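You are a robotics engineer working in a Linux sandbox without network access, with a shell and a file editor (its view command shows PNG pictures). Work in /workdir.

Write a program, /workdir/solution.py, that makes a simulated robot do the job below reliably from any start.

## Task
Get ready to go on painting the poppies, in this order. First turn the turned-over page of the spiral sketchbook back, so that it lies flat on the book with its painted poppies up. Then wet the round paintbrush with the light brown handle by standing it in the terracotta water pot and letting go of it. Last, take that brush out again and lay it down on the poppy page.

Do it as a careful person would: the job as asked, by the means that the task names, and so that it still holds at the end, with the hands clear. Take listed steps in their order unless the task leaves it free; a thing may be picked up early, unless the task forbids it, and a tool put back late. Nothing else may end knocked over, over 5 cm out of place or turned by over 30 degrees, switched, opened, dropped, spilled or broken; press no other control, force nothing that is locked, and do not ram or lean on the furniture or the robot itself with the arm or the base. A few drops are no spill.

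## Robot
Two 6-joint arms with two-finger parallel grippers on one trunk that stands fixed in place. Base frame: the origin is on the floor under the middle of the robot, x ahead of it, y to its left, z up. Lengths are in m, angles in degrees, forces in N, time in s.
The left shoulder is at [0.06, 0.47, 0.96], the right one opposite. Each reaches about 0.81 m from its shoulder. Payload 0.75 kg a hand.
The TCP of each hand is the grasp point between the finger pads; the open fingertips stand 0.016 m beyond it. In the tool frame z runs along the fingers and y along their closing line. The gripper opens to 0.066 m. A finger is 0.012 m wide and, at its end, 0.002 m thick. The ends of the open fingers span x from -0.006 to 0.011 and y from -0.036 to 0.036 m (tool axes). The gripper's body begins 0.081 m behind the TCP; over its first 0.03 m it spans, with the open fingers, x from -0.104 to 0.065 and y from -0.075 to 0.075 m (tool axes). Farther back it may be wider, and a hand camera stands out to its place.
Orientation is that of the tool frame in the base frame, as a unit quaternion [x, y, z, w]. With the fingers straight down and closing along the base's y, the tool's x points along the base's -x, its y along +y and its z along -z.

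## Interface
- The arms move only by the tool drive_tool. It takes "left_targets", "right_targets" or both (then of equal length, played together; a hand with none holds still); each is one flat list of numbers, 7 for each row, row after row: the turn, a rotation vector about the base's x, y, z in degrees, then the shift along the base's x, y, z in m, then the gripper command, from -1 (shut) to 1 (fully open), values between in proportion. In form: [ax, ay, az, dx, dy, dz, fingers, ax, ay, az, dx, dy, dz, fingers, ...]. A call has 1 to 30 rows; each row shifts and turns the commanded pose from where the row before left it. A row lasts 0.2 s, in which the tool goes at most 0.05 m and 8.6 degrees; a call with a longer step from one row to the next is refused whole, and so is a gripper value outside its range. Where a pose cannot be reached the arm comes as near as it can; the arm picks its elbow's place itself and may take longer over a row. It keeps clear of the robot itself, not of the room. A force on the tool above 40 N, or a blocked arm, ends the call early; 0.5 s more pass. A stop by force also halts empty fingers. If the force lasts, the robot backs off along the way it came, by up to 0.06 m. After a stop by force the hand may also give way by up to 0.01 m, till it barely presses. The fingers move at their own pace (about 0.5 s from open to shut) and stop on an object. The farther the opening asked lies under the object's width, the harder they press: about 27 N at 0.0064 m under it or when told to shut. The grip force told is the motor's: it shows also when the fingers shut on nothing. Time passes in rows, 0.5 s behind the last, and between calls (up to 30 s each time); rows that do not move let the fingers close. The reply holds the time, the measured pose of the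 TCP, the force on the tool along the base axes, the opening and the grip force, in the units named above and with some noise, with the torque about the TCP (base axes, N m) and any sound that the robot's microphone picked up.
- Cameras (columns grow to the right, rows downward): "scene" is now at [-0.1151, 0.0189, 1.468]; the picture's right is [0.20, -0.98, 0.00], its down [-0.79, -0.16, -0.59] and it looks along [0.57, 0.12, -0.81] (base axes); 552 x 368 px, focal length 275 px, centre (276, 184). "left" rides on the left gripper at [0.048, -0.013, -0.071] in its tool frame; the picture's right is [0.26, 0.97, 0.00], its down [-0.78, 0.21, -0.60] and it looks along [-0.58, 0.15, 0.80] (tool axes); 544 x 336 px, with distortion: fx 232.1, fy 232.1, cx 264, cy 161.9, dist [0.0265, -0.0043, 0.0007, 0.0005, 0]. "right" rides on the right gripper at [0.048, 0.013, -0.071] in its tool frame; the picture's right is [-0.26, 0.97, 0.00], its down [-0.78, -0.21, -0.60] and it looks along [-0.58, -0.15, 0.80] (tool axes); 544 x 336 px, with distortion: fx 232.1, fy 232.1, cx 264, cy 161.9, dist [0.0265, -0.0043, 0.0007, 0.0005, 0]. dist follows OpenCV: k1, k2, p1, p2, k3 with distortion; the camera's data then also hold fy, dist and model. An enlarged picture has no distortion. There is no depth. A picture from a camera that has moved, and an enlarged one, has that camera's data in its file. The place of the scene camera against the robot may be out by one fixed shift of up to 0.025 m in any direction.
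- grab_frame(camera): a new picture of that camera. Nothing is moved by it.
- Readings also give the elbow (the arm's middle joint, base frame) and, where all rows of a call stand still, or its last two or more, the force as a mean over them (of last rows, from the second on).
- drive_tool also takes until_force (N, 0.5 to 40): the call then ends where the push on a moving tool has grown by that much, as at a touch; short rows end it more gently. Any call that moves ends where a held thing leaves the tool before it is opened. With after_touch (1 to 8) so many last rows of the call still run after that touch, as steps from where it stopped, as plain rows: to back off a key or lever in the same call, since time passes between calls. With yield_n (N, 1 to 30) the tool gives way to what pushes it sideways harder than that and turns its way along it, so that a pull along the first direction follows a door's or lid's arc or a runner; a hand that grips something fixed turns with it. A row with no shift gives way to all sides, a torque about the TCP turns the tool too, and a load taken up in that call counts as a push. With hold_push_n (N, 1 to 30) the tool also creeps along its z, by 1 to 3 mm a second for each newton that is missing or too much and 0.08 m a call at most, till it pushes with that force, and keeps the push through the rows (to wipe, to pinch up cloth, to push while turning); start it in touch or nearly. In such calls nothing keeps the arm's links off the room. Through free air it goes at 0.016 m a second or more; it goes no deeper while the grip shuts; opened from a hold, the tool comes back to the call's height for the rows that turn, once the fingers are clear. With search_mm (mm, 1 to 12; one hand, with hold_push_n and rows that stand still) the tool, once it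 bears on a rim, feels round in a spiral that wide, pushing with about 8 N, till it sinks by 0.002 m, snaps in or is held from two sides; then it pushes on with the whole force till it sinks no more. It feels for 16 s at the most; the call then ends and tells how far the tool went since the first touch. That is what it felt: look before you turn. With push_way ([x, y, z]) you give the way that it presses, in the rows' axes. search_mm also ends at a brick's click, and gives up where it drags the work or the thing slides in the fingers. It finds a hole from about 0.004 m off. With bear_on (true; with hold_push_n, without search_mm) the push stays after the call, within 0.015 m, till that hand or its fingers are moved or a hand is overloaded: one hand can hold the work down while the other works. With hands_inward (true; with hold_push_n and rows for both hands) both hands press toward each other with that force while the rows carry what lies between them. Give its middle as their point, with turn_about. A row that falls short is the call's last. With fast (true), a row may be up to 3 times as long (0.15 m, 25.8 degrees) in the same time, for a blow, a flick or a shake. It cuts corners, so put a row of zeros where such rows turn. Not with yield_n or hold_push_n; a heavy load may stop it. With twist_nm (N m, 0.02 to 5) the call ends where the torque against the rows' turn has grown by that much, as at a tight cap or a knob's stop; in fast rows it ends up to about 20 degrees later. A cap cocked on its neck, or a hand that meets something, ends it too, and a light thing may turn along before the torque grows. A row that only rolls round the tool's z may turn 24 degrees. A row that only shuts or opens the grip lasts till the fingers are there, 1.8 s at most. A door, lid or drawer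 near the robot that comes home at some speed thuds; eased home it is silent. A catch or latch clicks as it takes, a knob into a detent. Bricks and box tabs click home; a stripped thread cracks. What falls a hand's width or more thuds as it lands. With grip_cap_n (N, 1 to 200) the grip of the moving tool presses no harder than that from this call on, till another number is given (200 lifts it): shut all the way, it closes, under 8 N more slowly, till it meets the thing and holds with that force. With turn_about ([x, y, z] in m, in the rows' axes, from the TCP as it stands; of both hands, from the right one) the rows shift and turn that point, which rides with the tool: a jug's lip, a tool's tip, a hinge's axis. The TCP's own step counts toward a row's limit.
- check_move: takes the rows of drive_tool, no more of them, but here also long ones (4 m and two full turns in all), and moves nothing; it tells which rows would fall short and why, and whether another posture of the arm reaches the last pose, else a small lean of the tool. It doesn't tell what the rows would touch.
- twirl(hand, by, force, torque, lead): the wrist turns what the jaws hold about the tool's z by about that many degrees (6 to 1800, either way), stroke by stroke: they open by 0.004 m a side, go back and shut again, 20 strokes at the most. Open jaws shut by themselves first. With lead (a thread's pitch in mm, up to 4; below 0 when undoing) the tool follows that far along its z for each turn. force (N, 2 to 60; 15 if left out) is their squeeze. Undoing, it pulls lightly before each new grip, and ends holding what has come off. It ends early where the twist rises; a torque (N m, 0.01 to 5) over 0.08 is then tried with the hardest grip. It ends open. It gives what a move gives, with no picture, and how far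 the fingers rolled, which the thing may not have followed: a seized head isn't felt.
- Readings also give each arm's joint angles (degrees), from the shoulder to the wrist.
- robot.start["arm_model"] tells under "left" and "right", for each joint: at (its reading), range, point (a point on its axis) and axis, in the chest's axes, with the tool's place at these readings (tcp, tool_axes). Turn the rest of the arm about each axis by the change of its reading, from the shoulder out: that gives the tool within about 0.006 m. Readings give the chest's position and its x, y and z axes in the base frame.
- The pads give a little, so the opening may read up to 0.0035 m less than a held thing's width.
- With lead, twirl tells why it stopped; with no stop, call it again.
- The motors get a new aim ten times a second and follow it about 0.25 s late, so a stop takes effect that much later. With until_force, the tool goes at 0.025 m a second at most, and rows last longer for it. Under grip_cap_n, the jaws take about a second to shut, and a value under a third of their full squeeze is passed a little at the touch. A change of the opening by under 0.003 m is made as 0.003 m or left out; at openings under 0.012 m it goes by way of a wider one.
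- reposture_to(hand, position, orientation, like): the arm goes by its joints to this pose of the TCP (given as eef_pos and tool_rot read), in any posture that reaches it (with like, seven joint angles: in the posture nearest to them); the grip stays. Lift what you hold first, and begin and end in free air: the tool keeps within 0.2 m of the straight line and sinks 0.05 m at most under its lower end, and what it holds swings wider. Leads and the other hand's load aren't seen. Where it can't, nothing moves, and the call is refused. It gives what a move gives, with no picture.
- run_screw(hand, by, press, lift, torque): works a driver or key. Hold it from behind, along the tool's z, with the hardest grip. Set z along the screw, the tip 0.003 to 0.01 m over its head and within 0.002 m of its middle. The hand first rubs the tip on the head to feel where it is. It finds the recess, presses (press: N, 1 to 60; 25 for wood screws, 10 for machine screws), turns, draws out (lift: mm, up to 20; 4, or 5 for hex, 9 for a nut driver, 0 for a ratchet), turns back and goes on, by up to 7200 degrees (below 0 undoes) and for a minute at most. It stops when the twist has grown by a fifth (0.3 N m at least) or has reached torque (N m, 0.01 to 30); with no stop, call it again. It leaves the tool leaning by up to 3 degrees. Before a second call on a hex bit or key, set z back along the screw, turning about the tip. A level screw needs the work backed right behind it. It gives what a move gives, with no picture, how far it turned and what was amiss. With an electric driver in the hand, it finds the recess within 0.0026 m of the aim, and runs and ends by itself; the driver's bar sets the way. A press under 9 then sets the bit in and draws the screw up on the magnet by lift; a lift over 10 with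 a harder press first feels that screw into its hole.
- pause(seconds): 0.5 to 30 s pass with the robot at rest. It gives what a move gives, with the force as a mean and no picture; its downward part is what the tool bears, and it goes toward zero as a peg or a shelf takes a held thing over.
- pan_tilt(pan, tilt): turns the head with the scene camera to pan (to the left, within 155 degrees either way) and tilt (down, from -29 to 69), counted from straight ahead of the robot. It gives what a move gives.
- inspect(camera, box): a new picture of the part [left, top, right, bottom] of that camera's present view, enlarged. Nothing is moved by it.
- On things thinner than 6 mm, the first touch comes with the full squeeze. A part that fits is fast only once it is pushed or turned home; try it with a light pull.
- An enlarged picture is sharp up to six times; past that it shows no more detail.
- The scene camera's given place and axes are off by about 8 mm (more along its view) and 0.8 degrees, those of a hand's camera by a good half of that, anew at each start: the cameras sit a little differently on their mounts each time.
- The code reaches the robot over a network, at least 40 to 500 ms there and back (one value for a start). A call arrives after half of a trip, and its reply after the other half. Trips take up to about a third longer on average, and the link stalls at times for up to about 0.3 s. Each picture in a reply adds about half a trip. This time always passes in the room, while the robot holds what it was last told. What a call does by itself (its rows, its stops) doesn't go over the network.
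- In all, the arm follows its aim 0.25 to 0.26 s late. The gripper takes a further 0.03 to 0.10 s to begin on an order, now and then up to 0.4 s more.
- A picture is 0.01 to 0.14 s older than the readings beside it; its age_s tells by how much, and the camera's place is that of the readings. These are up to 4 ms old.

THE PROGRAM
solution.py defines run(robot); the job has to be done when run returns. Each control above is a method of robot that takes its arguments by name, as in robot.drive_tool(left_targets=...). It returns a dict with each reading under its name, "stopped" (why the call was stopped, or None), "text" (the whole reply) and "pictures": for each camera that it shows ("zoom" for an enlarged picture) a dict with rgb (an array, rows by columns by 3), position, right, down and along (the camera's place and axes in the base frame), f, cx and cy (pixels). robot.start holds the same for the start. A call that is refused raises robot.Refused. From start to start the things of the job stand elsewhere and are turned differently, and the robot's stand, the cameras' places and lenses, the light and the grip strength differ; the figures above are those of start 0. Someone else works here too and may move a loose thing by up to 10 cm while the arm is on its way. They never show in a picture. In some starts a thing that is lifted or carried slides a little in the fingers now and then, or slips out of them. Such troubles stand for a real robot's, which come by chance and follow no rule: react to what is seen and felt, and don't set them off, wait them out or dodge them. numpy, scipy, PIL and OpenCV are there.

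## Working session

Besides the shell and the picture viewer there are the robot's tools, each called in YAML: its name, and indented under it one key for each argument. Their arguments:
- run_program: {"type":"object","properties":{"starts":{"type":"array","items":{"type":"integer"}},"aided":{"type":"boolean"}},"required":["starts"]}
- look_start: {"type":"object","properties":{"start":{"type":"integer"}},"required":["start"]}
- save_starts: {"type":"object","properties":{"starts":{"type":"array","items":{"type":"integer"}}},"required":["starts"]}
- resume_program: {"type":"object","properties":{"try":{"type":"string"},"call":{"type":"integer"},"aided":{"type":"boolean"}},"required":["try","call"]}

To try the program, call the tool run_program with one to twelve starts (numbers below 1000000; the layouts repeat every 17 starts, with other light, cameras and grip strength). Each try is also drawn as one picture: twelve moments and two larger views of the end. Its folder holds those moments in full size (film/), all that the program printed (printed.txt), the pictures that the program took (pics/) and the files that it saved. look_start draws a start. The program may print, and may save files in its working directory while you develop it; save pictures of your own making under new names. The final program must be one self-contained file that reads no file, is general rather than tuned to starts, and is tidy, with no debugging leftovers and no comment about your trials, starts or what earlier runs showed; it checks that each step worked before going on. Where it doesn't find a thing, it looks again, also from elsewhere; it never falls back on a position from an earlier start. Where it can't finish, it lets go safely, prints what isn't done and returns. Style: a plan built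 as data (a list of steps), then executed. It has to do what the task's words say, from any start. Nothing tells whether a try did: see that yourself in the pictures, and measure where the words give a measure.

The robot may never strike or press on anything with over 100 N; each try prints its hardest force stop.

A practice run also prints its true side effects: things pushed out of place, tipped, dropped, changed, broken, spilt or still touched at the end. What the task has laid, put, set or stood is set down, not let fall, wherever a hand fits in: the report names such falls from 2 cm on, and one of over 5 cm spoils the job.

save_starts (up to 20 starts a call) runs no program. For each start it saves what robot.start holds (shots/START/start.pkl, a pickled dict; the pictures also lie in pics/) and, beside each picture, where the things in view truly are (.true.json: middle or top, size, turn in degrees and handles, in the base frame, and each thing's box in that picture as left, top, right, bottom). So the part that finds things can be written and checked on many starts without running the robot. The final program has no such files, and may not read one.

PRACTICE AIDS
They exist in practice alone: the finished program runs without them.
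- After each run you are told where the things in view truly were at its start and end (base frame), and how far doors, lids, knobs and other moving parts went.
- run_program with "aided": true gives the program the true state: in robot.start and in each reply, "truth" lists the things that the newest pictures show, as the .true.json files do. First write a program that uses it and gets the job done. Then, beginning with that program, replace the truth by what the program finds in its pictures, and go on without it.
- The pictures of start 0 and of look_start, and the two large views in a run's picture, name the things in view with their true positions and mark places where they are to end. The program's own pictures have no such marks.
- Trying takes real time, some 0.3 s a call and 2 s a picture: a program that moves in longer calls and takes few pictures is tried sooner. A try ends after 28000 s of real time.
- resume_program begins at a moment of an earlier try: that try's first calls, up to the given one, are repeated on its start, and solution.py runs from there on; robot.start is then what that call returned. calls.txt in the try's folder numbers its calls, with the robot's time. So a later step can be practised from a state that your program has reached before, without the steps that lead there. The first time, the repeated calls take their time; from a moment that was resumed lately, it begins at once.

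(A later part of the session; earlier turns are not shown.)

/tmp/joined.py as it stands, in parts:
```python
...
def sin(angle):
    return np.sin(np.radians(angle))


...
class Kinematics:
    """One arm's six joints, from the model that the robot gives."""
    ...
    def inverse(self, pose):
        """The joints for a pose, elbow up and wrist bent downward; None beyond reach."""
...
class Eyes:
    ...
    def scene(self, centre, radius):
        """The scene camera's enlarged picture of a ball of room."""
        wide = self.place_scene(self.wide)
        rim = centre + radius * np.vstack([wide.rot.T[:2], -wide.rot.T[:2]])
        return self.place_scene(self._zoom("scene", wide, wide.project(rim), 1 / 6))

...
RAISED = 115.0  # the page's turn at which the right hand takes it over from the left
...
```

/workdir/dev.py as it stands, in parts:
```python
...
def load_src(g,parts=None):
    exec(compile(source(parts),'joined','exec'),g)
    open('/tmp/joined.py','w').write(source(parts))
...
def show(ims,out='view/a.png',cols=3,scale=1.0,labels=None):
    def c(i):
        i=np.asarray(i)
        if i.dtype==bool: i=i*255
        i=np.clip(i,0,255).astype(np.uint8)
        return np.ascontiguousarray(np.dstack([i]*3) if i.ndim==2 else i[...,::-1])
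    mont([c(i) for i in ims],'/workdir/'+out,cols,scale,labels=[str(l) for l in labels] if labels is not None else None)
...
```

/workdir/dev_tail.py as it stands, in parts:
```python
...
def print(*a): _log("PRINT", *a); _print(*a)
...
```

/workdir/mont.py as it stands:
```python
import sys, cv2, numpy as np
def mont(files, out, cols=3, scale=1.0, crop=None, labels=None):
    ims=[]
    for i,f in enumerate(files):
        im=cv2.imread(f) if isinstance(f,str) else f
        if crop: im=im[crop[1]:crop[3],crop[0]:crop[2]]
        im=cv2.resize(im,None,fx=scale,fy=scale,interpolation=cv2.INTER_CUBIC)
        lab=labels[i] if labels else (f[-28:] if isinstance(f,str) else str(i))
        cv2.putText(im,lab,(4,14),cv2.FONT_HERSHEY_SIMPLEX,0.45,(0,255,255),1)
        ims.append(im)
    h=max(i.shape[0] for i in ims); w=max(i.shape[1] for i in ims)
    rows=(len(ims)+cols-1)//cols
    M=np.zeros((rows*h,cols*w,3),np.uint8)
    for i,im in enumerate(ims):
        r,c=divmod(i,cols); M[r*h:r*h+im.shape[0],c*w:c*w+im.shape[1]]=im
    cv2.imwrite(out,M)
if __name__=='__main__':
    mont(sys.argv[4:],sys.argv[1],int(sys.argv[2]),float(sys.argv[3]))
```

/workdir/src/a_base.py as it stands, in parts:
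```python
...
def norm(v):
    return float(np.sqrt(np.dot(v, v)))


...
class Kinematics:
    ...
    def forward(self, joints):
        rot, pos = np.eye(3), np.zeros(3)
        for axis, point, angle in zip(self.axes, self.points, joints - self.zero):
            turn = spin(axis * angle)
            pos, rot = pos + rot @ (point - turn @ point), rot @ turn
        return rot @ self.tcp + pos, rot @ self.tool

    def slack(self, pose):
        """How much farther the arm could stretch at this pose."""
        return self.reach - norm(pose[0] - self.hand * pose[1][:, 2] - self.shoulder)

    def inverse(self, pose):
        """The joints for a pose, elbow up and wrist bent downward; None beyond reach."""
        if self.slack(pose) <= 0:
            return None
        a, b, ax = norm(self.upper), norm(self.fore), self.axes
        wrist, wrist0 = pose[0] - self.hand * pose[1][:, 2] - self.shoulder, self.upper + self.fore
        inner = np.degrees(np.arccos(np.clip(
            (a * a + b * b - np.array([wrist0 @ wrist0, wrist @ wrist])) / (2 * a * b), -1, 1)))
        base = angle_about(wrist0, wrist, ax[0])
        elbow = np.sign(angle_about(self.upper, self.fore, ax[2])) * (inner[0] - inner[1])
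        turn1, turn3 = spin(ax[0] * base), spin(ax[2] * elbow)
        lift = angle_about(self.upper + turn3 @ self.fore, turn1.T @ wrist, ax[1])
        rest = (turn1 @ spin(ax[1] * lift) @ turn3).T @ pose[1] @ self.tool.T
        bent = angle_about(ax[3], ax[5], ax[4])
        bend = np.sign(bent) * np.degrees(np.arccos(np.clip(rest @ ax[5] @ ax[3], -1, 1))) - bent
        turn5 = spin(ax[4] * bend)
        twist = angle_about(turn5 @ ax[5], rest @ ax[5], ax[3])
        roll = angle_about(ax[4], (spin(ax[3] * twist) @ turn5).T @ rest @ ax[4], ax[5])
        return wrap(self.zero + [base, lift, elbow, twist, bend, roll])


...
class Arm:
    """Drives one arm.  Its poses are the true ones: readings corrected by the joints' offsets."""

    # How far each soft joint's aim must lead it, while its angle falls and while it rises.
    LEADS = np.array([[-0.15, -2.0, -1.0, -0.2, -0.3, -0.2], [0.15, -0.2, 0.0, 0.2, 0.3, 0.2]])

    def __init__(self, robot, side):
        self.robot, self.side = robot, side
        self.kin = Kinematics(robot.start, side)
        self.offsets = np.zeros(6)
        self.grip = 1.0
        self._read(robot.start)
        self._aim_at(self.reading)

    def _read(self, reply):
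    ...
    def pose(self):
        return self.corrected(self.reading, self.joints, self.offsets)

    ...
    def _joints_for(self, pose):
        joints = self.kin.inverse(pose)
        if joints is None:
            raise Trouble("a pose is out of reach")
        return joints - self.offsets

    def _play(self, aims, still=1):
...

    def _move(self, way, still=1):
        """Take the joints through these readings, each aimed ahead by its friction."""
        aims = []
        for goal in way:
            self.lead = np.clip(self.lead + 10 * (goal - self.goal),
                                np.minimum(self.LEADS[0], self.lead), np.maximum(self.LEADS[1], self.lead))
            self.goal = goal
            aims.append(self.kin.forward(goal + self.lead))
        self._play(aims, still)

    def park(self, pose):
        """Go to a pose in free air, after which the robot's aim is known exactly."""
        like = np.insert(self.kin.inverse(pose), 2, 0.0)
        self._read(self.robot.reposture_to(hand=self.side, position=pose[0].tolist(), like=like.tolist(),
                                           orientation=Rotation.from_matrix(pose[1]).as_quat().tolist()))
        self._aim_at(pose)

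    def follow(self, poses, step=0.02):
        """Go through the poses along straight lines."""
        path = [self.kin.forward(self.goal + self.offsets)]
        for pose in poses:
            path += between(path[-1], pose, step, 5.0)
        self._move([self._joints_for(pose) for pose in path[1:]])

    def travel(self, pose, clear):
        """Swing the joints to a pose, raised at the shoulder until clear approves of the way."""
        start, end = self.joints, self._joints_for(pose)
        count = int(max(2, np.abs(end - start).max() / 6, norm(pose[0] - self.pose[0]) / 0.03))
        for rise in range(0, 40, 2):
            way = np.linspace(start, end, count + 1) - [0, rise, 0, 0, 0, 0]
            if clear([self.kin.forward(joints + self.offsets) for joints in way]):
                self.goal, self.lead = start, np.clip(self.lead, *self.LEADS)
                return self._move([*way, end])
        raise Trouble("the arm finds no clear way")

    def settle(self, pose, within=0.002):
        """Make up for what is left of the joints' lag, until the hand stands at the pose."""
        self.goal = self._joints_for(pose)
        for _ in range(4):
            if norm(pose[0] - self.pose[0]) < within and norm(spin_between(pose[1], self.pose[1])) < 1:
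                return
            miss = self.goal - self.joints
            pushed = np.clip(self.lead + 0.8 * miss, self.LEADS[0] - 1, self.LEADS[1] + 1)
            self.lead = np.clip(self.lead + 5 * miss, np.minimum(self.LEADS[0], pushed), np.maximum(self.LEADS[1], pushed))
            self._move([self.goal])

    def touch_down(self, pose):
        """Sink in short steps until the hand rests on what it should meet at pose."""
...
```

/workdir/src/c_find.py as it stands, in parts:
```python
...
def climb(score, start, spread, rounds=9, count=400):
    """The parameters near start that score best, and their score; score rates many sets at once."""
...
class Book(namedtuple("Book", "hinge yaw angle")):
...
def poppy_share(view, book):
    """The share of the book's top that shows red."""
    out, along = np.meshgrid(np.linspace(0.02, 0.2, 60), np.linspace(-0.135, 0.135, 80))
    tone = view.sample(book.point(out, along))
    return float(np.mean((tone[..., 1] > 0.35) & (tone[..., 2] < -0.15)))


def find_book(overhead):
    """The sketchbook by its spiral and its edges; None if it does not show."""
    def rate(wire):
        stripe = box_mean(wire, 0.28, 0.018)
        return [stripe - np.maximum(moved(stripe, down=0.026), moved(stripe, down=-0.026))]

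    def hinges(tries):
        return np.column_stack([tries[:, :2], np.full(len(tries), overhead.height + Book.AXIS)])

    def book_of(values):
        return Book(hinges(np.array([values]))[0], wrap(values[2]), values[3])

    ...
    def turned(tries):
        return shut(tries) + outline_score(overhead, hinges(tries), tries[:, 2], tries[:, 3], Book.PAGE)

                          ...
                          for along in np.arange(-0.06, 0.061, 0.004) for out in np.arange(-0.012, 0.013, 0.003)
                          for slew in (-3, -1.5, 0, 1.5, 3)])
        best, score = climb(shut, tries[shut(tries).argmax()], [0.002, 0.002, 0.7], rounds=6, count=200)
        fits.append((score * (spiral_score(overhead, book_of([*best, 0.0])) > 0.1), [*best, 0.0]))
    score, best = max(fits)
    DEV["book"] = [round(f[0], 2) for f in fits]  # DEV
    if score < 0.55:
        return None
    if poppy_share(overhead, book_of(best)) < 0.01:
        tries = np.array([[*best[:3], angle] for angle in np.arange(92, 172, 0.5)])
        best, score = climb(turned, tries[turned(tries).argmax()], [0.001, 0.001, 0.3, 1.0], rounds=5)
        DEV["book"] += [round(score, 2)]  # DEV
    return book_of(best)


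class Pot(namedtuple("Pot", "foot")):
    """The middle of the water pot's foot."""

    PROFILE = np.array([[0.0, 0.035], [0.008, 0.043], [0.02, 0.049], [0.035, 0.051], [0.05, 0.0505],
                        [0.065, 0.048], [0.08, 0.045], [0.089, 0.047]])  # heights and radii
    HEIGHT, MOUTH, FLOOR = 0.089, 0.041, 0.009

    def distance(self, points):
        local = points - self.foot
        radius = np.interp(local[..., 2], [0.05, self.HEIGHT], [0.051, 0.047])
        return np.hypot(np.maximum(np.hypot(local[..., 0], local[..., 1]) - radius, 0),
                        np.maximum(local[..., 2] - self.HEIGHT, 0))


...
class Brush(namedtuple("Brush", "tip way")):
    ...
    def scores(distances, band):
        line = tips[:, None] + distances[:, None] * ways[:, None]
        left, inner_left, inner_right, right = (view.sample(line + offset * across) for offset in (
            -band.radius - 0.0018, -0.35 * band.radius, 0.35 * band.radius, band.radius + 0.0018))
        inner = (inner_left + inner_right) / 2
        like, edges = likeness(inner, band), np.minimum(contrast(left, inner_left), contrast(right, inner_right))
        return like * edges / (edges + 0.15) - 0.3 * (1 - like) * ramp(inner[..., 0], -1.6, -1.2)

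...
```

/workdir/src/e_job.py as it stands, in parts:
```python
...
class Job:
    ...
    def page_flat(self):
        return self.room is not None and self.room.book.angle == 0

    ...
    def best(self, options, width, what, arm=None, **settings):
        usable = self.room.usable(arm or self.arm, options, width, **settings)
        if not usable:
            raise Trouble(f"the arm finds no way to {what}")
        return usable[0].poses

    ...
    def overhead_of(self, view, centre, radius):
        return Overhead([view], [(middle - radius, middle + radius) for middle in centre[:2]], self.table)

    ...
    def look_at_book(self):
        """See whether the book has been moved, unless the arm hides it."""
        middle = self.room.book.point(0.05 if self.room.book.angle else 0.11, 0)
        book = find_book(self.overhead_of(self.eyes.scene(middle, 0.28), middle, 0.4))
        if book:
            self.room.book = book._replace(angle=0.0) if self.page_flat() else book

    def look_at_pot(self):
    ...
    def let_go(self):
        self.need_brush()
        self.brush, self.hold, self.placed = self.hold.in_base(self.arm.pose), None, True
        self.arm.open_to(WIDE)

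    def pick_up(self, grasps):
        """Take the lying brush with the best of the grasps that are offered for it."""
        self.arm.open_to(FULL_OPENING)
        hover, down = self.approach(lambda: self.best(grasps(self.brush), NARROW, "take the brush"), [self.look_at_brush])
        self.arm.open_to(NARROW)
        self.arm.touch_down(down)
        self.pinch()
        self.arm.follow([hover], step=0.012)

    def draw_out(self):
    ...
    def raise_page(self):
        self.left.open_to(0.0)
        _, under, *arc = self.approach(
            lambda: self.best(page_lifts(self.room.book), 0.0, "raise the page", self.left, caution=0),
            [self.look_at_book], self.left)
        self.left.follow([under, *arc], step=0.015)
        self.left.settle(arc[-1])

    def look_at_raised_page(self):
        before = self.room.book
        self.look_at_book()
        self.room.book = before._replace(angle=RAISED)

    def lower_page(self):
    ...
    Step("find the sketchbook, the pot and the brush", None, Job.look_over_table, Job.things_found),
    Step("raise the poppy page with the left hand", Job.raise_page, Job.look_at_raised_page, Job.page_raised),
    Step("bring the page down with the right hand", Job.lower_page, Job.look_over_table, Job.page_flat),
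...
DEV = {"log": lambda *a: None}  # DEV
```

```bash
cd /workdir && sed -n '/== raise/,$p' runs/016_start13/log.txt | grep -v "open_to 66\|fit_standing.*score 0.0" | cut -c1-170 | awk '/  down /{d=$0;next} {if(d){print d;d=""} print}'
```

```text
  62.8 #39  == raise the poppy page with the left hand
  72.0 #40    l open_to 0 -> 0.0
  78.8 #41    l settle miss [ 1.5 -0.3  1.6] turn 0.4 lead [ 0.1 -0.2  0.   0.2 -0.3 -0.2] q [   2.   17.  139.   92.   55. -152.]
  78.8 #42  find_book [7] hinge [478.6  68.  757.6] yaw -60.0 ang 150.2 [0.28, 0.83, 0.0, 0.8, 0.0, 0.0, 1.63] 
  84.3 #43      TRUTH poppy page [0.46, 0.114, 0.86] None None 116.9
  84.3 #43    l follow miss [-1.5 -0.2  0. ] w 0.0 F [-10.5   6.7   3. ]
  84.3 #43    l settle miss [-1.5 -0.2  0. ] turn 0.6 lead [ 0.1 -0.2 -1.  -0.2 -0.3  0.2] q [  25.   16.  116.   91.   42. -122.]
  84.3 #44      TRUTH poppy page [0.46, 0.114, 0.86] None None 116.8
  84.3 #44  find_book [8] hinge [479.1  68.7 757.6] yaw -60.5 ang 116.5 [0.0, 0.83, 0.0, 0.83, 0.0, 0.0, 1.52] 
  84.3 #44  == bring the page down with the right hand
  92.1 #45      TRUTH poppy page [0.46, 0.113, 0.86] None None 116.4
  94.7 #46      TRUTH poppy page [0.46, 0.113, 0.86] None None 116.3
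  94.7 #46    r settle miss [-1.  -2.7 -2.1] turn 0.2 lead [ 0.1 -0.2 -1.  -0.2 -0.3 -0.2] q [ 81.  22.  99. -76.  45. -93.]
  96.6 #47    r follow miss [-0.2 -1.8  1. ] w 65.9 F [ -6.7 -15.4   3. ]
 101.6 #48      TRUTH poppy page [0.537, -0.028, 0.794] None None 15.1
 101.6 #48    r follow miss [-0.8 -1.8 -1.2] w 65.9 F [-7.5 -8.6  7.3]
 103.4 #49      TRUTH poppy page [0.538, -0.03, 0.786] None None 10.8
 103.4 #49    r follow miss [-1.2 -0.5 -0.6] w 65.9 F [ -6.6 -10.7   7.2]
 104.6 #50      TRUTH poppy page [0.539, -0.032, 0.777] None None 5.9
 105.7 #51      TRUTH poppy page [0.539, -0.032, 0.776] None None 5.7
 106.9 #52      TRUTH poppy page [0.539, -0.031, 0.781] None None 8.1
 106.9 #52    r settle miss [ 0.3 -0.9  0.3] turn 0.2 lead [ 0.  -2.5  0.1 -0.2 -0.   0.2] q [  55.   37.  112. -116.   41.   38.]
 109.9 #53      TRUTH poppy page [0.539, -0.033, 0.765] None None -0.0
 109.9 #53      HEARD heard: thud
 109.9 #53    r follow miss [-1.9 -0.4 -1.2] w 65.9 F [  8.7  11.  -11.3]
 111.5 #54    r follow miss [-1.5 -1.6 -3.5] w 65.9 F [  7.9  11.3 -10.1]
 127.4 #64  find_book [9] hinge [480.8  69.1 757.6] yaw -60.7 ang 0.0 [0.48, 0.84, 0.0, 0.84, 0.27, 0.0] 
 127.4 #64  find_pot [10] foot [ 548.  -331.4  746.6] [0.96, 0.17, 0.23] 
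 127.4 #64  find_lying [11] mid [ 601.7 -235.8  750.1] az 1.0 el 0.0 score 0.617 rivals [0.242, 0.214] 
 127.4 #65  fit_lying [13] mid [ 601.7 -235.8  750.1] az 1.0 el 0.0 score 0.617 
 127.4 #65  == lay the brush ready to be taken by its handle
 142.0 #67    r settle miss [-1.7  1.1  3.1] turn 0.2 lead [ 0.1 -0.2 -1.  -0.2 -0.3  0.2] q [20. 56. 41.  1. 64. 24.]
 142.0 #68  find_pot [14] foot [ 548.2 -331.2  746.6] [0.97, 0.18, 0.97] 
 142.0 #70  fit_lying [15] mid [ 602.4 -235.7  750.1] az 0.7 el 0.0 score 0.854 
 145.3 #71    r open_to 22 -> 22.1
 147.3 #72    r follow miss [-1.   0.5  2. ] w 22.1 F [7.5 3.  5.8]
 150.8 #75    r settle miss [-0.3 -0.1  1.2] turn 0.3 lead [ 0.3 -2.7 -1.  -0.2  0.3  0.5] q [20. 61. 44.  1. 56. 25.]
 156.8 #81    down -4.5000 [ 2.8  1.7 -0. ] F [-33.3 -13.   10.5]
 158.2 #82      TRUTH round paintbrush [0.603, -0.237, 0.753] -90.0 90 
 158.2 #82    r open_to 0 -> 3.0
 160.8 #83      TRUTH round paintbrush [0.596, -0.237, 0.829] -90.0 92 
 160.8 #83    r follow miss [ 1.8 -2.1 12.6] w 3.0 F [-3.5 -2.3 -8.2]
 166.7 #84      TRUTH round paintbrush [0.599, -0.266, 0.818] 29.0 90 
 167.8 #85      TRUTH round paintbrush [0.6, -0.265, 0.82] 29.0 90 
 167.8 #85    r settle miss [0.  0.6 2.4] turn 0.7 lead [ 0.1 -2.   0.2  0.2 -0.3  0.2] q [ 20.  57.  41.  21.  85. -98.]
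 167.8 #86      TRUTH round paintbrush [0.601, -0.265, 0.82] 29.0 90 
 167.8 #87      TRUTH round paintbrush [0.601, -0.265, 0.821] 29.0 90 
 167.8 #87  fit_held [16] mid [65.8 -2.2 -2.1] az 180.0 el 17.2 score 0.387 [-1.5 -0.1  3.1 -2.2]
 167.8 #88  find_book [17] hinge [480.8  69.1 757.6] yaw -60.7 ang 0.0 [0.48, 0.84, 0.46, 0.84, 0.0, 0.0] 
 167.8 #89  find_pot [18] foot [ 547.9 -331.3  746.6] [0.96, 0.18, 0.16] 
 172.2 #90      TRUTH round paintbrush [0.599, -0.268, 0.767] 29.0 92 
 172.2 #90    r follow miss [-0.3  2.3  4.7] w 3.0 F [1.4 0.4 4.9]
 173.3 #91      TRUTH round paintbrush [0.598, -0.267, 0.762] 29.0 91 
 174.6 #92      TRUTH round paintbrush [0.597, -0.265, 0.766] 29.0 91 
 175.7 #93      TRUTH round paintbrush [0.598, -0.266, 0.767] 29.0 91 
 176.9 #94      TRUTH round paintbrush [0.6, -0.266, 0.767] 29.0 92 
 176.9 #94    r settle miss [-0.6  0.7  4.5] turn 0.4 lead [-0.2 -3.   1.   0.2 -0.9 -0.3] q [  20.   60.   46.   19.   78. -100.]
 177.9 #95      TRUTH round paintbrush [0.597, -0.268, 0.755] 29.0 91 
 177.9 #95    down 8.0000 [-2.  -2.1 -2.4] F [-25.1  -8.    3.8]
 178.9 #96      TRUTH round paintbrush [0.597, -0.268, 0.754] 29.0 91 
 178.9 #96    down 5.5000 [-1.9 -2.  -2.9] F [-5.3 -1.4  5.5]
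 179.9 #97      TRUTH round paintbrush [0.598, -0.267, 0.754] 29.0 91 
 181.9 #99    down -2.0000 [-0.8 -1.6 -2.8] F [-23.7  -8.8  12.2]
 182.9 #100     TRUTH round paintbrush [0.6, -0.267, 0.754] 29.0 91 
 183.9 #101   down -7.0000 [ 1.7 -1.  -3.3] F [-25.9  -9.3  15.5]
 185.0 #102     TRUTH round paintbrush [0.603, -0.266, 0.754] 29.0 91 
 185.0 #102   down -9.5000 [ 3.9 -0.1 -2.9] F [ 1.1 -0.5 18.7]
 186.4 #103     TRUTH round paintbrush [0.603, -0.265, 0.754] 29.0 90 
 186.4 #103   r open_to 30 -> 29.0
 188.8 #104   r follow miss [-1.1  3.8  9.8] w 30.1 F [-5.6 -1.6 -8.8]
 190.2 #106 find_pot [19] foot [ 548.1 -331.2  746.6] [0.96, 0.18, 0.16] 
 190.2 #108 fit_lying [20] mid [ 605.  -261.3  750.1] az 119.9 el 0.0 score 0.780 
 190.2 #108 == take the brush by its handle
 200.4 #114   r settle miss [0.3 1.6 3.2] turn 0.6 lead [ 0.1 -3.   0.7 -0.4 -0.2  0.5] q [ 32.  56.  43. -18.  84. -80.]
 200.4 #115 find_pot [21] foot [ 547.8 -331.1  746.6] [0.92, 0.16, 0.12] 
 200.4 #117 fit_lying [22] mid [ 604.9 -260.7  750.1] az 120.1 el 0.0 score 0.989 
 203.3 #118   r open_to 22 -> 22.2
 205.3 #119   r follow miss [2.  3.2 6.4] w 22.2 F [4.9 2.2 5.4]
 206.5 #120   r settle miss [-0.9 -1.1  0.6] turn 0.3 lead [ 0.2 -2.  -1.   0.2  0.3 -0.2] q [ 33.  61.  46. -18.  76. -78.]
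 212.4 #126   down -4.5000 [3.1 1.1 0.8] F [-3.2 -1.3 11.1]
 213.8 #127     TRUTH round paintbrush [0.607, -0.264, 0.753] 29.0 91 
 213.8 #127   r open_to 0 -> 3.4
 216.3 #128     TRUTH round paintbrush [0.602, -0.265, 0.827] 29.0 90 
 216.3 #128   r follow miss [ 1.7  0.5 10.3] w 3.4 F [-3.7 -2.7 -8.7]
 216.3 #130     TRUTH round paintbrush [0.602, -0.265, 0.828] 29.0 90 
 216.3 #130 fit_held [23] mid [54.  -2.5 36.6] az 180.0 el -21.1 score 0.425 [-0.7  3.   2.6 -2.5]
 216.3 #130 == stand the brush in the pot and let go of it
 222.4 #131     TRUTH round paintbrush [0.547, -0.326, 0.946] -30.0 14 
 223.6 #132     TRUTH round paintbrush [0.549, -0.324, 0.951] -30.0 13 
 223.6 #132   r settle miss [-2.   0.1 -1.5] turn 0.2 lead [ 0.1 -0.5 -1.   0.5  0.3  0.2] q [ -1.  14.  99.  67.  53. -92.]
 223.6 #134 fit_held [24] mid [53.7 -1.5 36. ] az 180.0 el -19.7 score 0.815 [ 1.4 -0.5  0.8  1. ]
 223.6 #135     TRUTH round paintbrush [0.55, -0.324, 0.952] -30.0 13 
 223.6 #135 find_pot [25] foot [ 548.1 -330.9  746.6] [0.95, 0.18, 0.15] 
 229.2 #136     TRUTH round paintbrush [0.558, -0.315, 0.835] -30.0 40 
 229.2 #136   r follow miss [-1.2  2.   0.2] w 3.4 F [-18.2  -4.7  -0.6]
 230.4 #137     TRUTH round paintbrush [0.557, -0.313, 0.826] -30.0 39 
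 231.6 #138     TRUTH round paintbrush [0.557, -0.313, 0.827] -30.0 39 
 231.6 #138   r settle miss [0.2 0.4 1.4] turn 0.4 lead [ 0.4 -0.5 -1.  -0.2  0.3  0.2] q [ 11.  30.  86.  34.  47. -65.]
 231.6 #139 find_pot [26] foot [ 548.2 -331.8  746.6] [0.91, 0.18, 0.17] 
 233.5 #140     TRUTH round paintbrush [0.556, -0.319, 0.816] -13.0 44 
 233.5 #140   r open_to 30 -> 30.4
 235.4 #141   r follow miss [-0.6  0.9  5.2] w 30.4 F [17.   3.4 -3.9]
 239.6 #144 find_pot [27] foot [ 548.2 -331.5  746.6] [0.91, 0.93, 0.16] 
 239.6 #146 fit_standing [28] mid [ 558.4 -316.9  811.8] az 59.2 el 45.4 score 0.771 
 239.6 #146 == take the brush out again
 243.6 #147   r settle miss [-1.7  1.6  0.9] turn 0.3 lead [ 0.1 -0.2 -1.  -0.2  0.3  0.2] q [ 11.  28.  82.  25.  55. -56.]
 243.6 #148 find_pot [29] foot [ 548.2 -331.4  746.6] [0.91, 0.93, 0.16] 
 243.6 #150 fit_standing [30] mid [ 558.7 -316.7  812.2] az 59.3 el 45.8 score 0.739 
 247.1 #151   r open_to 30 -> 30.1
 249.1 #152   r follow miss [-3.2  1.6 -0.4] w 30.1 F [-13.1  -3.6   2.4]
 253.8 #156   r settle miss [-1.3  0.7  2.1] turn 0.2 lead [-0.1 -2.6  0.4  0.4 -0.5 -0.3] q [ 12.  34.  81.  27.  49. -57.]
 255.2 #157     TRUTH round paintbrush [0.557, -0.32, 0.816] -11.0 43 
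 255.2 #157   r open_to 0 -> 2.9
 258.8 #158     TRUTH round paintbrush [0.576, -0.287, 0.928] -11.0 43 
 258.8 #158   r follow miss [-1.5  1.9  1.9] w 2.9 F [-18.8  -5.2  -3.8]
 258.8 #160 fit_held [31] mid [62.  -1.1 30.3] az 180.0 el -21.4 score 0.642 [-1.5  0.   0.5 -1.1]
 258.8 #160 == lay the brush on the poppy page
 266.4 #161     TRUTH round paintbrush [0.537, -0.031, 0.845] 88.0 90 
 266.4 #161   r settle miss [-0.9 -1.   1.8] turn 0.1 lead [ 0.1 -0.2 -1.  -0.2 -0.3 -0.2] q [  52.   48.   57.  -17.   63. -117.]
 266.4 #163 fit_held [32] mid [52.8 -2.1 47.6] az 180.0 el -40.5 score 0.195 [-19.1   1.1  -0.7  -1. ]
 266.4 #164 find_book [33] hinge [480.3  69.3 757.6] yaw -60.3 ang 0.0 [0.0, 0.61, 0.0, 0.61, 0.26, 0.0] 
 266.4 #165     TRUTH round paintbrush [0.538, -0.031, 0.845] 88.0 90 
 266.4 #165 find_pot [34] None [0.0, 0.61, 0.0, 0.61, 0.26, 0.0] [0.22, 0.21, 0.14] 
 266.4 #166 find_pot [35] None [0.0, 0.61, 0.0, 0.61, 0.26, 0.0] [0.03, 0.03, 0.03] 
 271.3 #167     TRUTH round paintbrush [0.536, -0.033, 0.788] 88.0 90 
 271.3 #167   r follow miss [1.2 1.  2.7] w 2.9 F [-0.6 -0.4  5.5]
 272.4 #168     TRUTH round paintbrush [0.536, -0.032, 0.789] 88.0 90 
 272.4 #168   r settle miss [0.5 0.4 1.6] turn 0.2 lead [ 0.1 -0.5 -1.  -0.2  0.3 -0.2] q [  52.   53.   59.  -19.   57. -115.]
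 273.4 #169     TRUTH round paintbrush [0.537, -0.031, 0.784] 88.0 90 
 273.4 #169   down 8.0000 [-0.3  1.3  7.6] F [3.8 6.3 5.7]
 274.4 #170     TRUTH round paintbrush [0.536, -0.031, 0.78] 88.0 90 
 274.4 #170   down 5.5000 [-0.5  0.9  3.5] F [3.4 4.2 4.7]
 275.4 #171     TRUTH round paintbrush [0.536, -0.031, 0.779] 88.0 90 
 275.4 #171   down 3.0000 [-0.3  0.8  2.4] F [-7.1 -9.   6. ]
 276.4 #172     TRUTH round paintbrush [0.536, -0.031, 0.779] 88.0 91 
 277.4 #173   down -2.0000 [-0.2  1.   2.3] F [-8.5 -8.1 11.1]
 278.8 #174     TRUTH poppy page [0.539, -0.038, 0.765] None None -0.0
 278.8 #174     TRUTH round paintbrush [0.536, -0.033, 0.77] 89.0 90 
 278.8 #174     TRUTH sketchbook [0.533, -0.028, 0.761] -60.0 0 
 278.8 #174   r open_to 30 -> 29.8
 280.9 #175   r follow miss [1.8 0.6 8.9] w 29.9 F [-3.  -3.4 -8.8]
 293.7 #185 find_book [36] hinge [478.6  62.4 757.6] yaw -59.4 ang 0.0 [0.0, 0.85, 0.48, 0.85, 0.27, 0.43] 
 293.7 #185 find_pot [37] foot [ 548.  -331.4  746.6] [0.96, 0.17, 0.21] 
 293.7 #185 find_lying [38] mid [545.  -28.8 750.1] az -179.9 el 0.0 score 0.435 rivals [0.238, 0.228] 
 293.7 #186 fit_lying [40] mid [535.5 -28.7 764.6] az -179.9 el 0.0 score 0.453 
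 293.7 #186 PRINT Done: the page is turned back, and the wetted brush lies on it.
```

View /workdir/runs/016_start13/film.png

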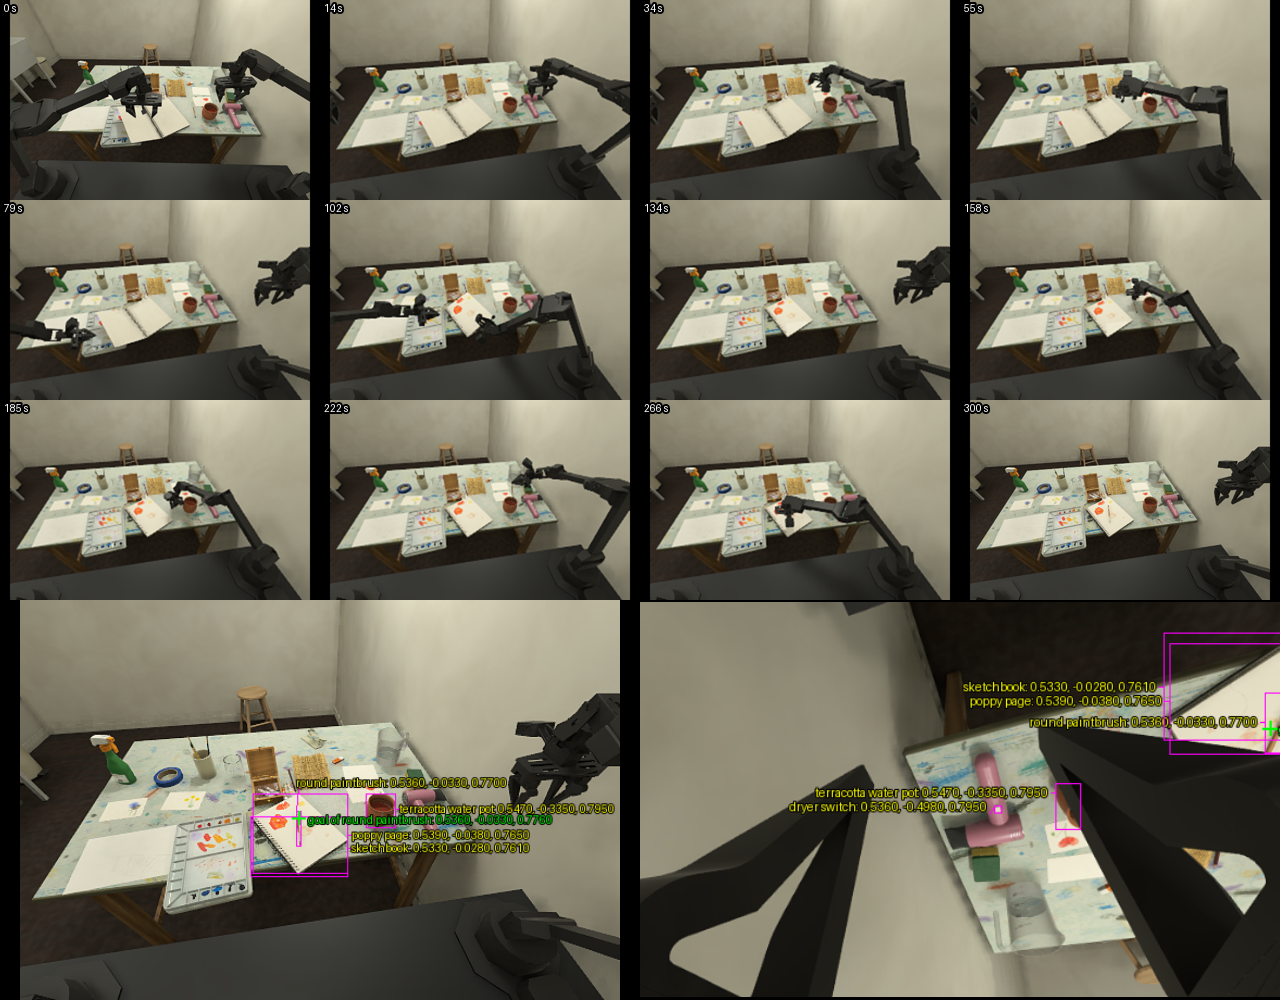

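```bash
cd /workdir && cat > t27.py <<'E'
from dev import *
import sys
load_src(globals())
np.set_printoptions(precision=2,suppress=True,linewidth=200)
rows=[]
for run in sys.argv[1:]:
    st,L=pickle.load(open(f'runs/{run}/lag.pkl','rb'))
    kins={s:Kinematics(st,s) for s in ('left','right')}
    for side,t,before,aims,reading,joints,force,width in L:
        if len(aims)<3: continue
        k=kins[side]; Q=[k.inverse(a) for a in aims[-3:]]
        if any(q is None for q in Q): continue
        q=k.inverse(reading); 
        if q is None: continue
        d=Q[-1]-Q[-2]; lag=Q[-1]-q
        wrist=reading[0]-k.hand*reading[1][:,2]
        w=np.hypot(*(wrist-k.shoulder)[:2]); tcp=np.hypot(*(reading[0]-k.shoulder)[:2])
        el=0.306*sin(q[1]+11.3)
        rows.append((run,side,t,d,lag,w,tcp,q,el))
for j in range(6):
    for sg in (-1,1):
        R=[r for r in rows if sg*r[3][j]>0.25 and abs(r[4][j])<5]
        X=np.array([[1,r[5],r[6]-r[5],r[8]] for r in R]); y=np.array([r[4][j] for r in R])
        out=[]
        for cols in ([0],[0,1],[0,1,2],[0,1,2,3]):
            c=np.linalg.lstsq(X[:,cols],y,rcond=None)[0]; out.append('%s sd %.2f'%(c,np.std(y-X[:,cols]@c)))
        print(j,sg,len(R),' | '.join(out))
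for j in (1,2):
  for run in sys.argv[1:]:
    for sg in (-1,1):
        print(j,run,sg,[(round(float(r[5]),2),round(float(r[4][j]),1)) for r in sorted(rows,key=lambda r:r[5]) if r[0]==run and sg*r[3][j]>0.25][::2])
E
python3 t27.py 016_start7 016_start10 016_start13; grep -A1 "l settle" runs/016_start7/log.txt runs/016_start10/log.txt | grep find_book | cut -c1-170; grep -c . runs/016_start7/log.txt; grep "find_book.*ang 1[01]" runs/016_start*/log.txt | cut -c1-170
```

```text
0 -1 10 [-0.15] sd 0.06 | [-0.19  0.1 ] sd 0.06 | [-0.28  0.23  0.35] sd 0.05 | [-0.34  0.86  1.2  -1.53] sd 0.04
0 1 15 [0.17] sd 0.17 | [0.11 0.15] sd 0.17 | [-0.29  0.78  1.48] sd 0.17 | [-0.32  0.53  1.41  0.75] sd 0.17
1 -1 21 [-2.67] sd 0.43 | [-1.27 -2.95] sd 0.33 | [-1.22 -3.03 -0.16] sd 0.33 | [-1.41 -0.57  0.91 -4.6 ] sd 0.31
1 1 58 [-0.24] sd 0.34 | [ 0.45 -1.6 ] sd 0.28 | [ 0.54 -1.68 -0.77] sd 0.27 | [ 0.54 -1.7  -0.78  0.03] sd 0.27
2 -1 33 [-0.82] sd 0.48 | [-0.35 -1.03] sd 0.47 | [ 0.09 -1.76 -1.31] sd 0.47 | [ 0.13 -2.53 -1.51  1.57] sd 0.47
2 1 11 [0.36] sd 0.39 | [0.22 0.34] sd 0.38 | [ 1.94 -2.57 -5.69] sd 0.35 | [ 1.91 -3.28 -5.9   1.55] sd 0.35
3 -1 21 [-0.24] sd 0.31 | [-0.79  1.24] sd 0.30 | [ 0.1  -0.23 -2.81] sd 0.28 | [ 0.02  0.3  -2.61 -0.83] sd 0.28
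3 1 15 [0.16] sd 0.38 | [0.16 0.01] sd 0.38 | [ 0.7  -0.73 -2.32] sd 0.37 | [  0.7    4.46   1.17 -12.13] sd 0.30
4 -1 24 [-0.14] sd 0.35 | [ 0.04 -0.4 ] sd 0.34 | [-0.39  0.31  1.42] sd 0.34 | [-0.41 -0.58  1.71  1.86] sd 0.34
4 1 28 [0.27] sd 0.33 | [0.25 0.05] sd 0.33 | [ 0.31 -0.04 -0.18] sd 0.33 | [ 0.25  1.11  0.56 -2.37] sd 0.33
5 -1 15 [-0.3] sd 0.39 | [-0.34  0.08] sd 0.39 | [-0.37  0.13  0.1 ] sd 0.39 | [-0.47 -2.09  0.26  5.01] sd 0.38
5 1 28 [0.29] sd 0.29 | [ 1.15 -1.98] sd 0.23 | [ 1.3  -2.22 -0.44] sd 0.23 | [ 1.26 -1.19 -0.03 -2.09] sd 0.22
1 016_start7 -1 [(0.27, -2.3), (0.43, -2.5), (0.53, -3.1)]
1 016_start7 1 [(0.18, 0.4), (0.24, 0.6), (0.32, -0.3), (0.36, -0.4), (0.41, -0.5), (0.43, -0.4), (0.44, -0.4), (0.52, -0.7), (0.53, -0.6), (0.56, -0.1)]
1 016_start10 -1 [(0.36, -2.3), (0.4, -2.0), (0.53, -2.6), (0.55, -2.5)]
1 016_start10 1 [(0.18, 0.5), (0.25, -0.1), (0.4, 0.3), (0.41, -0.2), (0.44, -0.2), (0.5, -0.2), (0.51, -0.3), (0.55, 0.3), (0.55, -0.4), (0.56, -0.2)]
1 016_start13 -1 [(0.33, -2.1), (0.46, -2.8), (0.58, -3.3), (0.58, -3.5)]
1 016_start13 1 [(0.18, 0.2), (0.27, -0.2), (0.38, -0.3), (0.41, -0.4), (0.46, -0.5), (0.49, -0.6), (0.55, -0.3), (0.58, -0.4), (0.58, -1.0), (0.58, -0.7)]
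2 016_start7 -1 [(0.31, -0.7), (0.36, -0.6), (0.41, -0.8), (0.43, -1.0), (0.52, -1.3), (0.56, 0.0)]
2 016_start7 1 [(0.27, 0.2), (0.43, 0.7), (0.56, -0.3)]
2 016_start10 -1 [(0.37, -0.9), (0.41, -0.9), (0.48, -1.2), (0.53, -1.0), (0.54, -1.9), (0.55, -1.6)]
2 016_start10 1 [(0.36, 0.1), (0.55, -0.2)]
2 016_start13 -1 [(0.36, -1.0), (0.38, -0.7), (0.47, -0.7), (0.52, -0.9), (0.58, -0.5), (0.58, -0.3)]
2 016_start13 1 [(0.33, 0.5), (0.58, 1.0)]
runs/016_start7/log.txt-  71.1 #43  find_book [7] hinge [438.7  15.5 761.4] yaw -61.1 ang 150.9 [0.32, 0.83, 0.0, 0.78, 0.0, 0.0, 1.63] 
runs/016_start7/log.txt-  77.0 #46  find_book [8] hinge [438.8  17.2 761.4] yaw -61.7 ang 113.8 [0.29, 0.83, 0.0, 0.71, 0.0, 0.0, 1.46] 
runs/016_start10/log.txt-  89.6 #43  find_book [7] hinge [521.   71.8 761. ] yaw -60.2 ang 150.6 [0.37, 0.83, 0.0, 0.83, 0.0, 0.51, 1.58] 
195
runs/016_start10/log.txt:  96.8 #46  find_book [8] hinge [521.7  72.9 761. ] yaw -60.8 ang 117.7 [0.29, 0.83, 0.0, 0.83, 0.0, 0.77, 1.43] 
runs/016_start13/log.txt:  84.3 #44  find_book [8] hinge [479.1  68.7 757.6] yaw -60.5 ang 116.5 [0.0, 0.83, 0.0, 0.83, 0.0, 0.0, 1.52] 
runs/016_start7/log.txt:  77.0 #46  find_book [8] hinge [438.8  17.2 761.4] yaw -61.7 ang 113.8 [0.29, 0.83, 0.0, 0.71, 0.0, 0.0, 1.46] 
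```

```bash
cd /workdir && python3 - <<'E'
s=open('src/a_base.py').read()
s=s.replace('''    def slack(self, pose):
        """How much farther the arm could stretch at this pose."""
        return self.reach - norm(pose[0] - self.hand * pose[1][:, 2] - self.shoulder)
''','''    def wrist(self, pose):
        """Where the wrist is at this pose, from the shoulder."""
        return pose[0] - self.hand * pose[1][:, 2] - self.shoulder

    def slack(self, pose):
        """How much farther the arm could stretch at this pose."""
        return self.reach - norm(self.wrist(pose))
''')
s=s.replace("wrist, wrist0 = pose[0] - self.hand * pose[1][:, 2] - self.shoulder, self.upper + self.fore","wrist, wrist0 = self.wrist(pose), self.upper + self.fore")
s=s.replace('''    # How far each soft joint's aim must lead it, while its angle falls and while it rises.
    LEADS = np.array([[-0.15, -2.0, -1.0, -0.2, -0.3, -0.2], [0.15, -0.2, 0.0, 0.2, 0.3, 0.2]])

''','')
s=s.replace('''    def _move(self, way, still=1):
        """Take the joints through these readings, each aimed ahead by its friction."""
        aims = []
        for goal in way:
            self.lead = np.clip(self.lead + 10 * (goal - self.goal),
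                                np.minimum(self.LEADS[0], self.lead), np.maximum(self.LEADS[1], self.lead))
''','''    def _leads(self, joints):
        """How far the aim of each soft joint must lead it, while its angle falls and while it rises."""
        lever = norm(self.kin.wrist(self.kin.forward(joints))[:2])
        return (np.array([-0.15, -1.2 - 3 * lever, -0.9, -0.2, -0.25, -0.25]),
                np.array([0.15, 0.35 - 1.6 * lever, 0.2, 0.2, 0.25, 0.25]))

    def _move(self, way, still=1):
        """Take the joints through these readings, each aimed ahead by its friction."""
        aims = []
        for goal in way:
            low, high = self._leads(goal)
            self.lead = np.clip(self.lead + 10 * (goal - self.goal), np.minimum(low, self.lead), np.maximum(high, self.lead))
''')
s=s.replace('''                self.goal, self.lead = start, np.clip(self.lead, *self.LEADS)
''','''                self.goal, self.lead = start, np.mean(self._leads(end), 0)
''')
s=s.replace('''        self.goal = self._joints_for(pose)
        for _ in range(4):''','''        self.goal = self._joints_for(pose)
        low, high = self._leads(self.goal)
        for _ in range(4):''')
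s=s.replace('''            pushed = np.clip(self.lead + 0.8 * miss, self.LEADS[0] - 1, self.LEADS[1] + 1)
            self.lead = np.clip(self.lead + 5 * miss, np.minimum(self.LEADS[0], pushed), np.maximum(self.LEADS[1], pushed))
''','''            pushed = np.clip(self.lead + 0.8 * miss, low - 1, high + 1)
            self.lead = np.clip(self.lead + 5 * miss, np.minimum(low, pushed), np.maximum(high, pushed))
''')
open('src/a_base.py','w').write(s)
E
sed -n '/def _leads/,/def open_to/p' src/a_base.py
```

```text
    def _leads(self, joints):
        """How far the aim of each soft joint must lead it, while its angle falls and while it rises."""
        lever = norm(self.kin.wrist(self.kin.forward(joints))[:2])
        return (np.array([-0.15, -1.2 - 3 * lever, -0.9, -0.2, -0.25, -0.25]),
                np.array([0.15, 0.35 - 1.6 * lever, 0.2, 0.2, 0.25, 0.25]))

    def _move(self, way, still=1):
        """Take the joints through these readings, each aimed ahead by its friction."""
        aims = []
        for goal in way:
            low, high = self._leads(goal)
            self.lead = np.clip(self.lead + 10 * (goal - self.goal), np.minimum(low, self.lead), np.maximum(high, self.lead))
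            self.goal = goal
            aims.append(self.kin.forward(goal + self.lead))
        self._play(aims, still)

    def park(self, pose):
        """Go to a pose in free air, after which the robot's aim is known exactly."""
        like = np.insert(self.kin.inverse(pose), 2, 0.0)
        self._read(self.robot.reposture_to(hand=self.side, position=pose[0].tolist(), like=like.tolist(),
                                           orientation=Rotation.from_matrix(pose[1]).as_quat().tolist()))
        self._aim_at(pose)

    def follow(self, poses, step=0.02):
        """Go through the poses along straight lines."""
        path = [self.kin.forward(self.goal + self.offsets)]
        for pose in poses:
            path += between(path[-1], pose, step, 5.0)
        self._move([self._joints_for(pose) for pose in path[1:]])

    def travel(self, pose, clear):
        """Swing the joints to a pose, raised at the shoulder until clear approves of the way."""
        start, end = self.joints, self._joints_for(pose)
        count = int(max(2, np.abs(end - start).max() / 6, norm(pose[0] - self.pose[0]) / 0.03))
        for rise in range(0, 40, 2):
            way = np.linspace(start, end, count + 1) - [0, rise, 0, 0, 0, 0]
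            if clear([self.kin.forward(joints + self.offsets) for joints in way]):
                self.goal, self.lead = start, np.mean(self._leads(end), 0)
                return self._move([*way, end])
        raise Trouble("the arm finds no clear way")

    def settle(self, pose, within=0.002):
        """Make up for what is left of the joints' lag, until the hand stands at the pose."""
        self.goal = self._joints_for(pose)
        low, high = self._leads(self.goal)
        for _ in range(4):
            if norm(pose[0] - self.pose[0]) < within and norm(spin_between(pose[1], self.pose[1])) < 1:
                return
            miss = self.goal - self.joints
            pushed = np.clip(self.lead + 0.8 * miss, low - 1, high + 1)
            self.lead = np.clip(self.lead + 5 * miss, np.minimum(low, pushed), np.maximum(high, pushed))
            self._move([self.goal])

    def touch_down(self, pose):
        """Sink in short steps until the hand rests on what it should meet at pose."""
        self.follow([shifted(pose, 0.014 * UP)], step=0.015)
        self.settle(shifted(pose, 0.014 * UP))
        for height in np.arange(0.008, -0.012, -0.0025):
            self._move([self._joints_for(shifted(pose, height * UP))], still=0)
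            left = self.pose[0][2] - pose[0][2]
            DEV["log"]("  down", height * 1000, (self.pose[0] - pose[0]) * 1000, "F", self.force)  # DEV
            if left - height > 0.004:
                break
        if left > 0.007:
            raise Trouble("the hand meets something on its way down")

    def open_to(self, width):
```

```bash
cd /workdir && python3 - <<'E'
s=open('src/a_base.py').read()
old=s[s.index("    def _leads(self"):s.index("    def park(")]
new='''    def _move(self, way, still=1):
        """Take the joints through these readings, each aimed ahead by its sag and its friction."""
        aims = []
        for goal in way:
            self.lead = np.clip(self.lead + 10 * (goal - self.goal),
                                np.minimum(-self.FRICTION, self.lead), np.maximum(self.FRICTION, self.lead))
            self.goal, lever = goal, norm(self.kin.wrist(self.kin.forward(goal))[:2])
            aims.append(self.kin.forward(goal + self.lead - [0, 0.45 + 2.3 * lever, 0.35, 0, 0, 0]))
        self._play(aims, still)

'''
s=s.replace(old,new)
s=s.replace("self.goal, self.lead = start, np.mean(self._leads(end), 0)","self.goal, self.lead = start, np.zeros(6)")
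s=s.replace("        low, high = self._leads(self.goal)\n","")
s=s.replace('''            pushed = np.clip(self.lead + 0.8 * miss, low - 1, high + 1)
            self.lead = np.clip(self.lead + 5 * miss, np.minimum(low, pushed), np.maximum(high, pushed))
''','''            pushed = np.clip(self.lead + 0.8 * miss, -self.FRICTION - 1, self.FRICTION + 1)
            self.lead = np.clip(self.lead + 5 * miss, np.minimum(-self.FRICTION, pushed), np.maximum(self.FRICTION, pushed))
''')
s=s.replace('''readings corrected by the joints' offsets."""

''','''readings corrected by the joints' offsets."""

    FRICTION = np.array([0.15, 1.1, 0.55, 0.2, 0.25, 0.25])  # how far each joint trails its aim

''')
open('src/a_base.py','w').write(s)

s=open('src/c_find.py').read()
s=s.replace('''def find_book(overhead):
    """The sketchbook by its spiral and its edges; None if it does not show."""''','''def find_book(overhead, unseen=None):
    """The sketchbook by its spiral and its edges; None if it does not show.

    Where the page is hidden or seen edge-on, it is taken to be turned by the angle unseen, if one is given.
    """''')
old=s[s.index("    if poppy_share(overhead, book_of(best)) < 0.01:"):s.index("class Pot(")]
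new='''    if unseen == 0 or poppy_share(overhead, book_of(best)) > 0.01:
        return book_of(best)
    tries = np.array([[*best[:3], angle] for angle in np.arange(92, 172, 0.5)])
    with_page, both = climb(turned, tries[turned(tries).argmax()], [0.001, 0.001, 0.3, 1.0], rounds=5)
    DEV["book"] += [round(both, 2)]  # DEV
    return book_of(with_page if unseen is None or both - score > 0.45 else [*best[:3], unseen])


'''
s=s.replace(old,new)
open('src/c_find.py','w').write(s)

s=open('src/e_job.py').read()
s=s.replace('''        book = find_book(self.overhead_of(self.eyes.scene(middle, 0.28), middle, 0.4))
        if book:
            self.room.book = book._replace(angle=0.0) if self.page_flat() else book
''','''        book = find_book(self.overhead_of(self.eyes.scene(middle, 0.28), middle, 0.4), self.room.book.angle)
        self.room.book = book or self.room.book
''')
s=s.replace('''        self.left.settle(arc[-1])

    def look_at_raised_page(self):
        before = self.room.book
        self.look_at_book()
        self.room.book = before._replace(angle=RAISED)
''','''        self.left.settle(arc[-1])
        self.room.book = self.room.book._replace(angle=RAISED)
''')
s=s.replace("Job.look_at_raised_page","Job.look_at_book")
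s=s.replace('''        self.arm.touch_down(down)
        self.let_go()
''','''        self.arm.touch_down(down)
        self.arm.follow([self.arm.pose])
        self.let_go()
''')
open('src/e_job.py','w').write(s)
E
cat > brief.py <<'E'
"""python3 brief.py NNN: one line a start, with the troubles and the lowest scores."""
import sys,glob,re
for d in sorted(glob.glob(f'/workdir/runs/{sys.argv[1]}_start*'),key=lambda d:int(d.split('start')[-1])):
    try: L=open(d+'/log.txt').read().split('\n')
    except FileNotFoundError: print(d,'no log'); continue
    def sc(name): return [float(m.group(1)) for l in L if name+' [' in l for m in [re.search(r'score (-?[\d.]+)',l)] if m]
    s=int(d.split('start')[-1])
    print(s,'L%d'%(s%17),'misfit',[l.split()[3] for l in L if ' misfit ' in l],'find',[(float(re.search(r'score (\S+)',l).group(1)),float(re.search(r'rivals \[(-?[\d.]+)',l).group(1))) for l in L if 'find_lying' in l],'stand',[x for x in sc('fit_standing') if x>0.12],'held',sc('fit_held'),'w',[l.split()[-1] for l in L if 'r open_to 0' in l])
    for l in L:
        if ('PRINT' in l and 'Done' not in l) or 'STOPPED' in l or 'Traceback' in l or 'TEXT' in l: print('     ',l[:200])
E
python3 build.py dev
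```

```text
1646 lines
```

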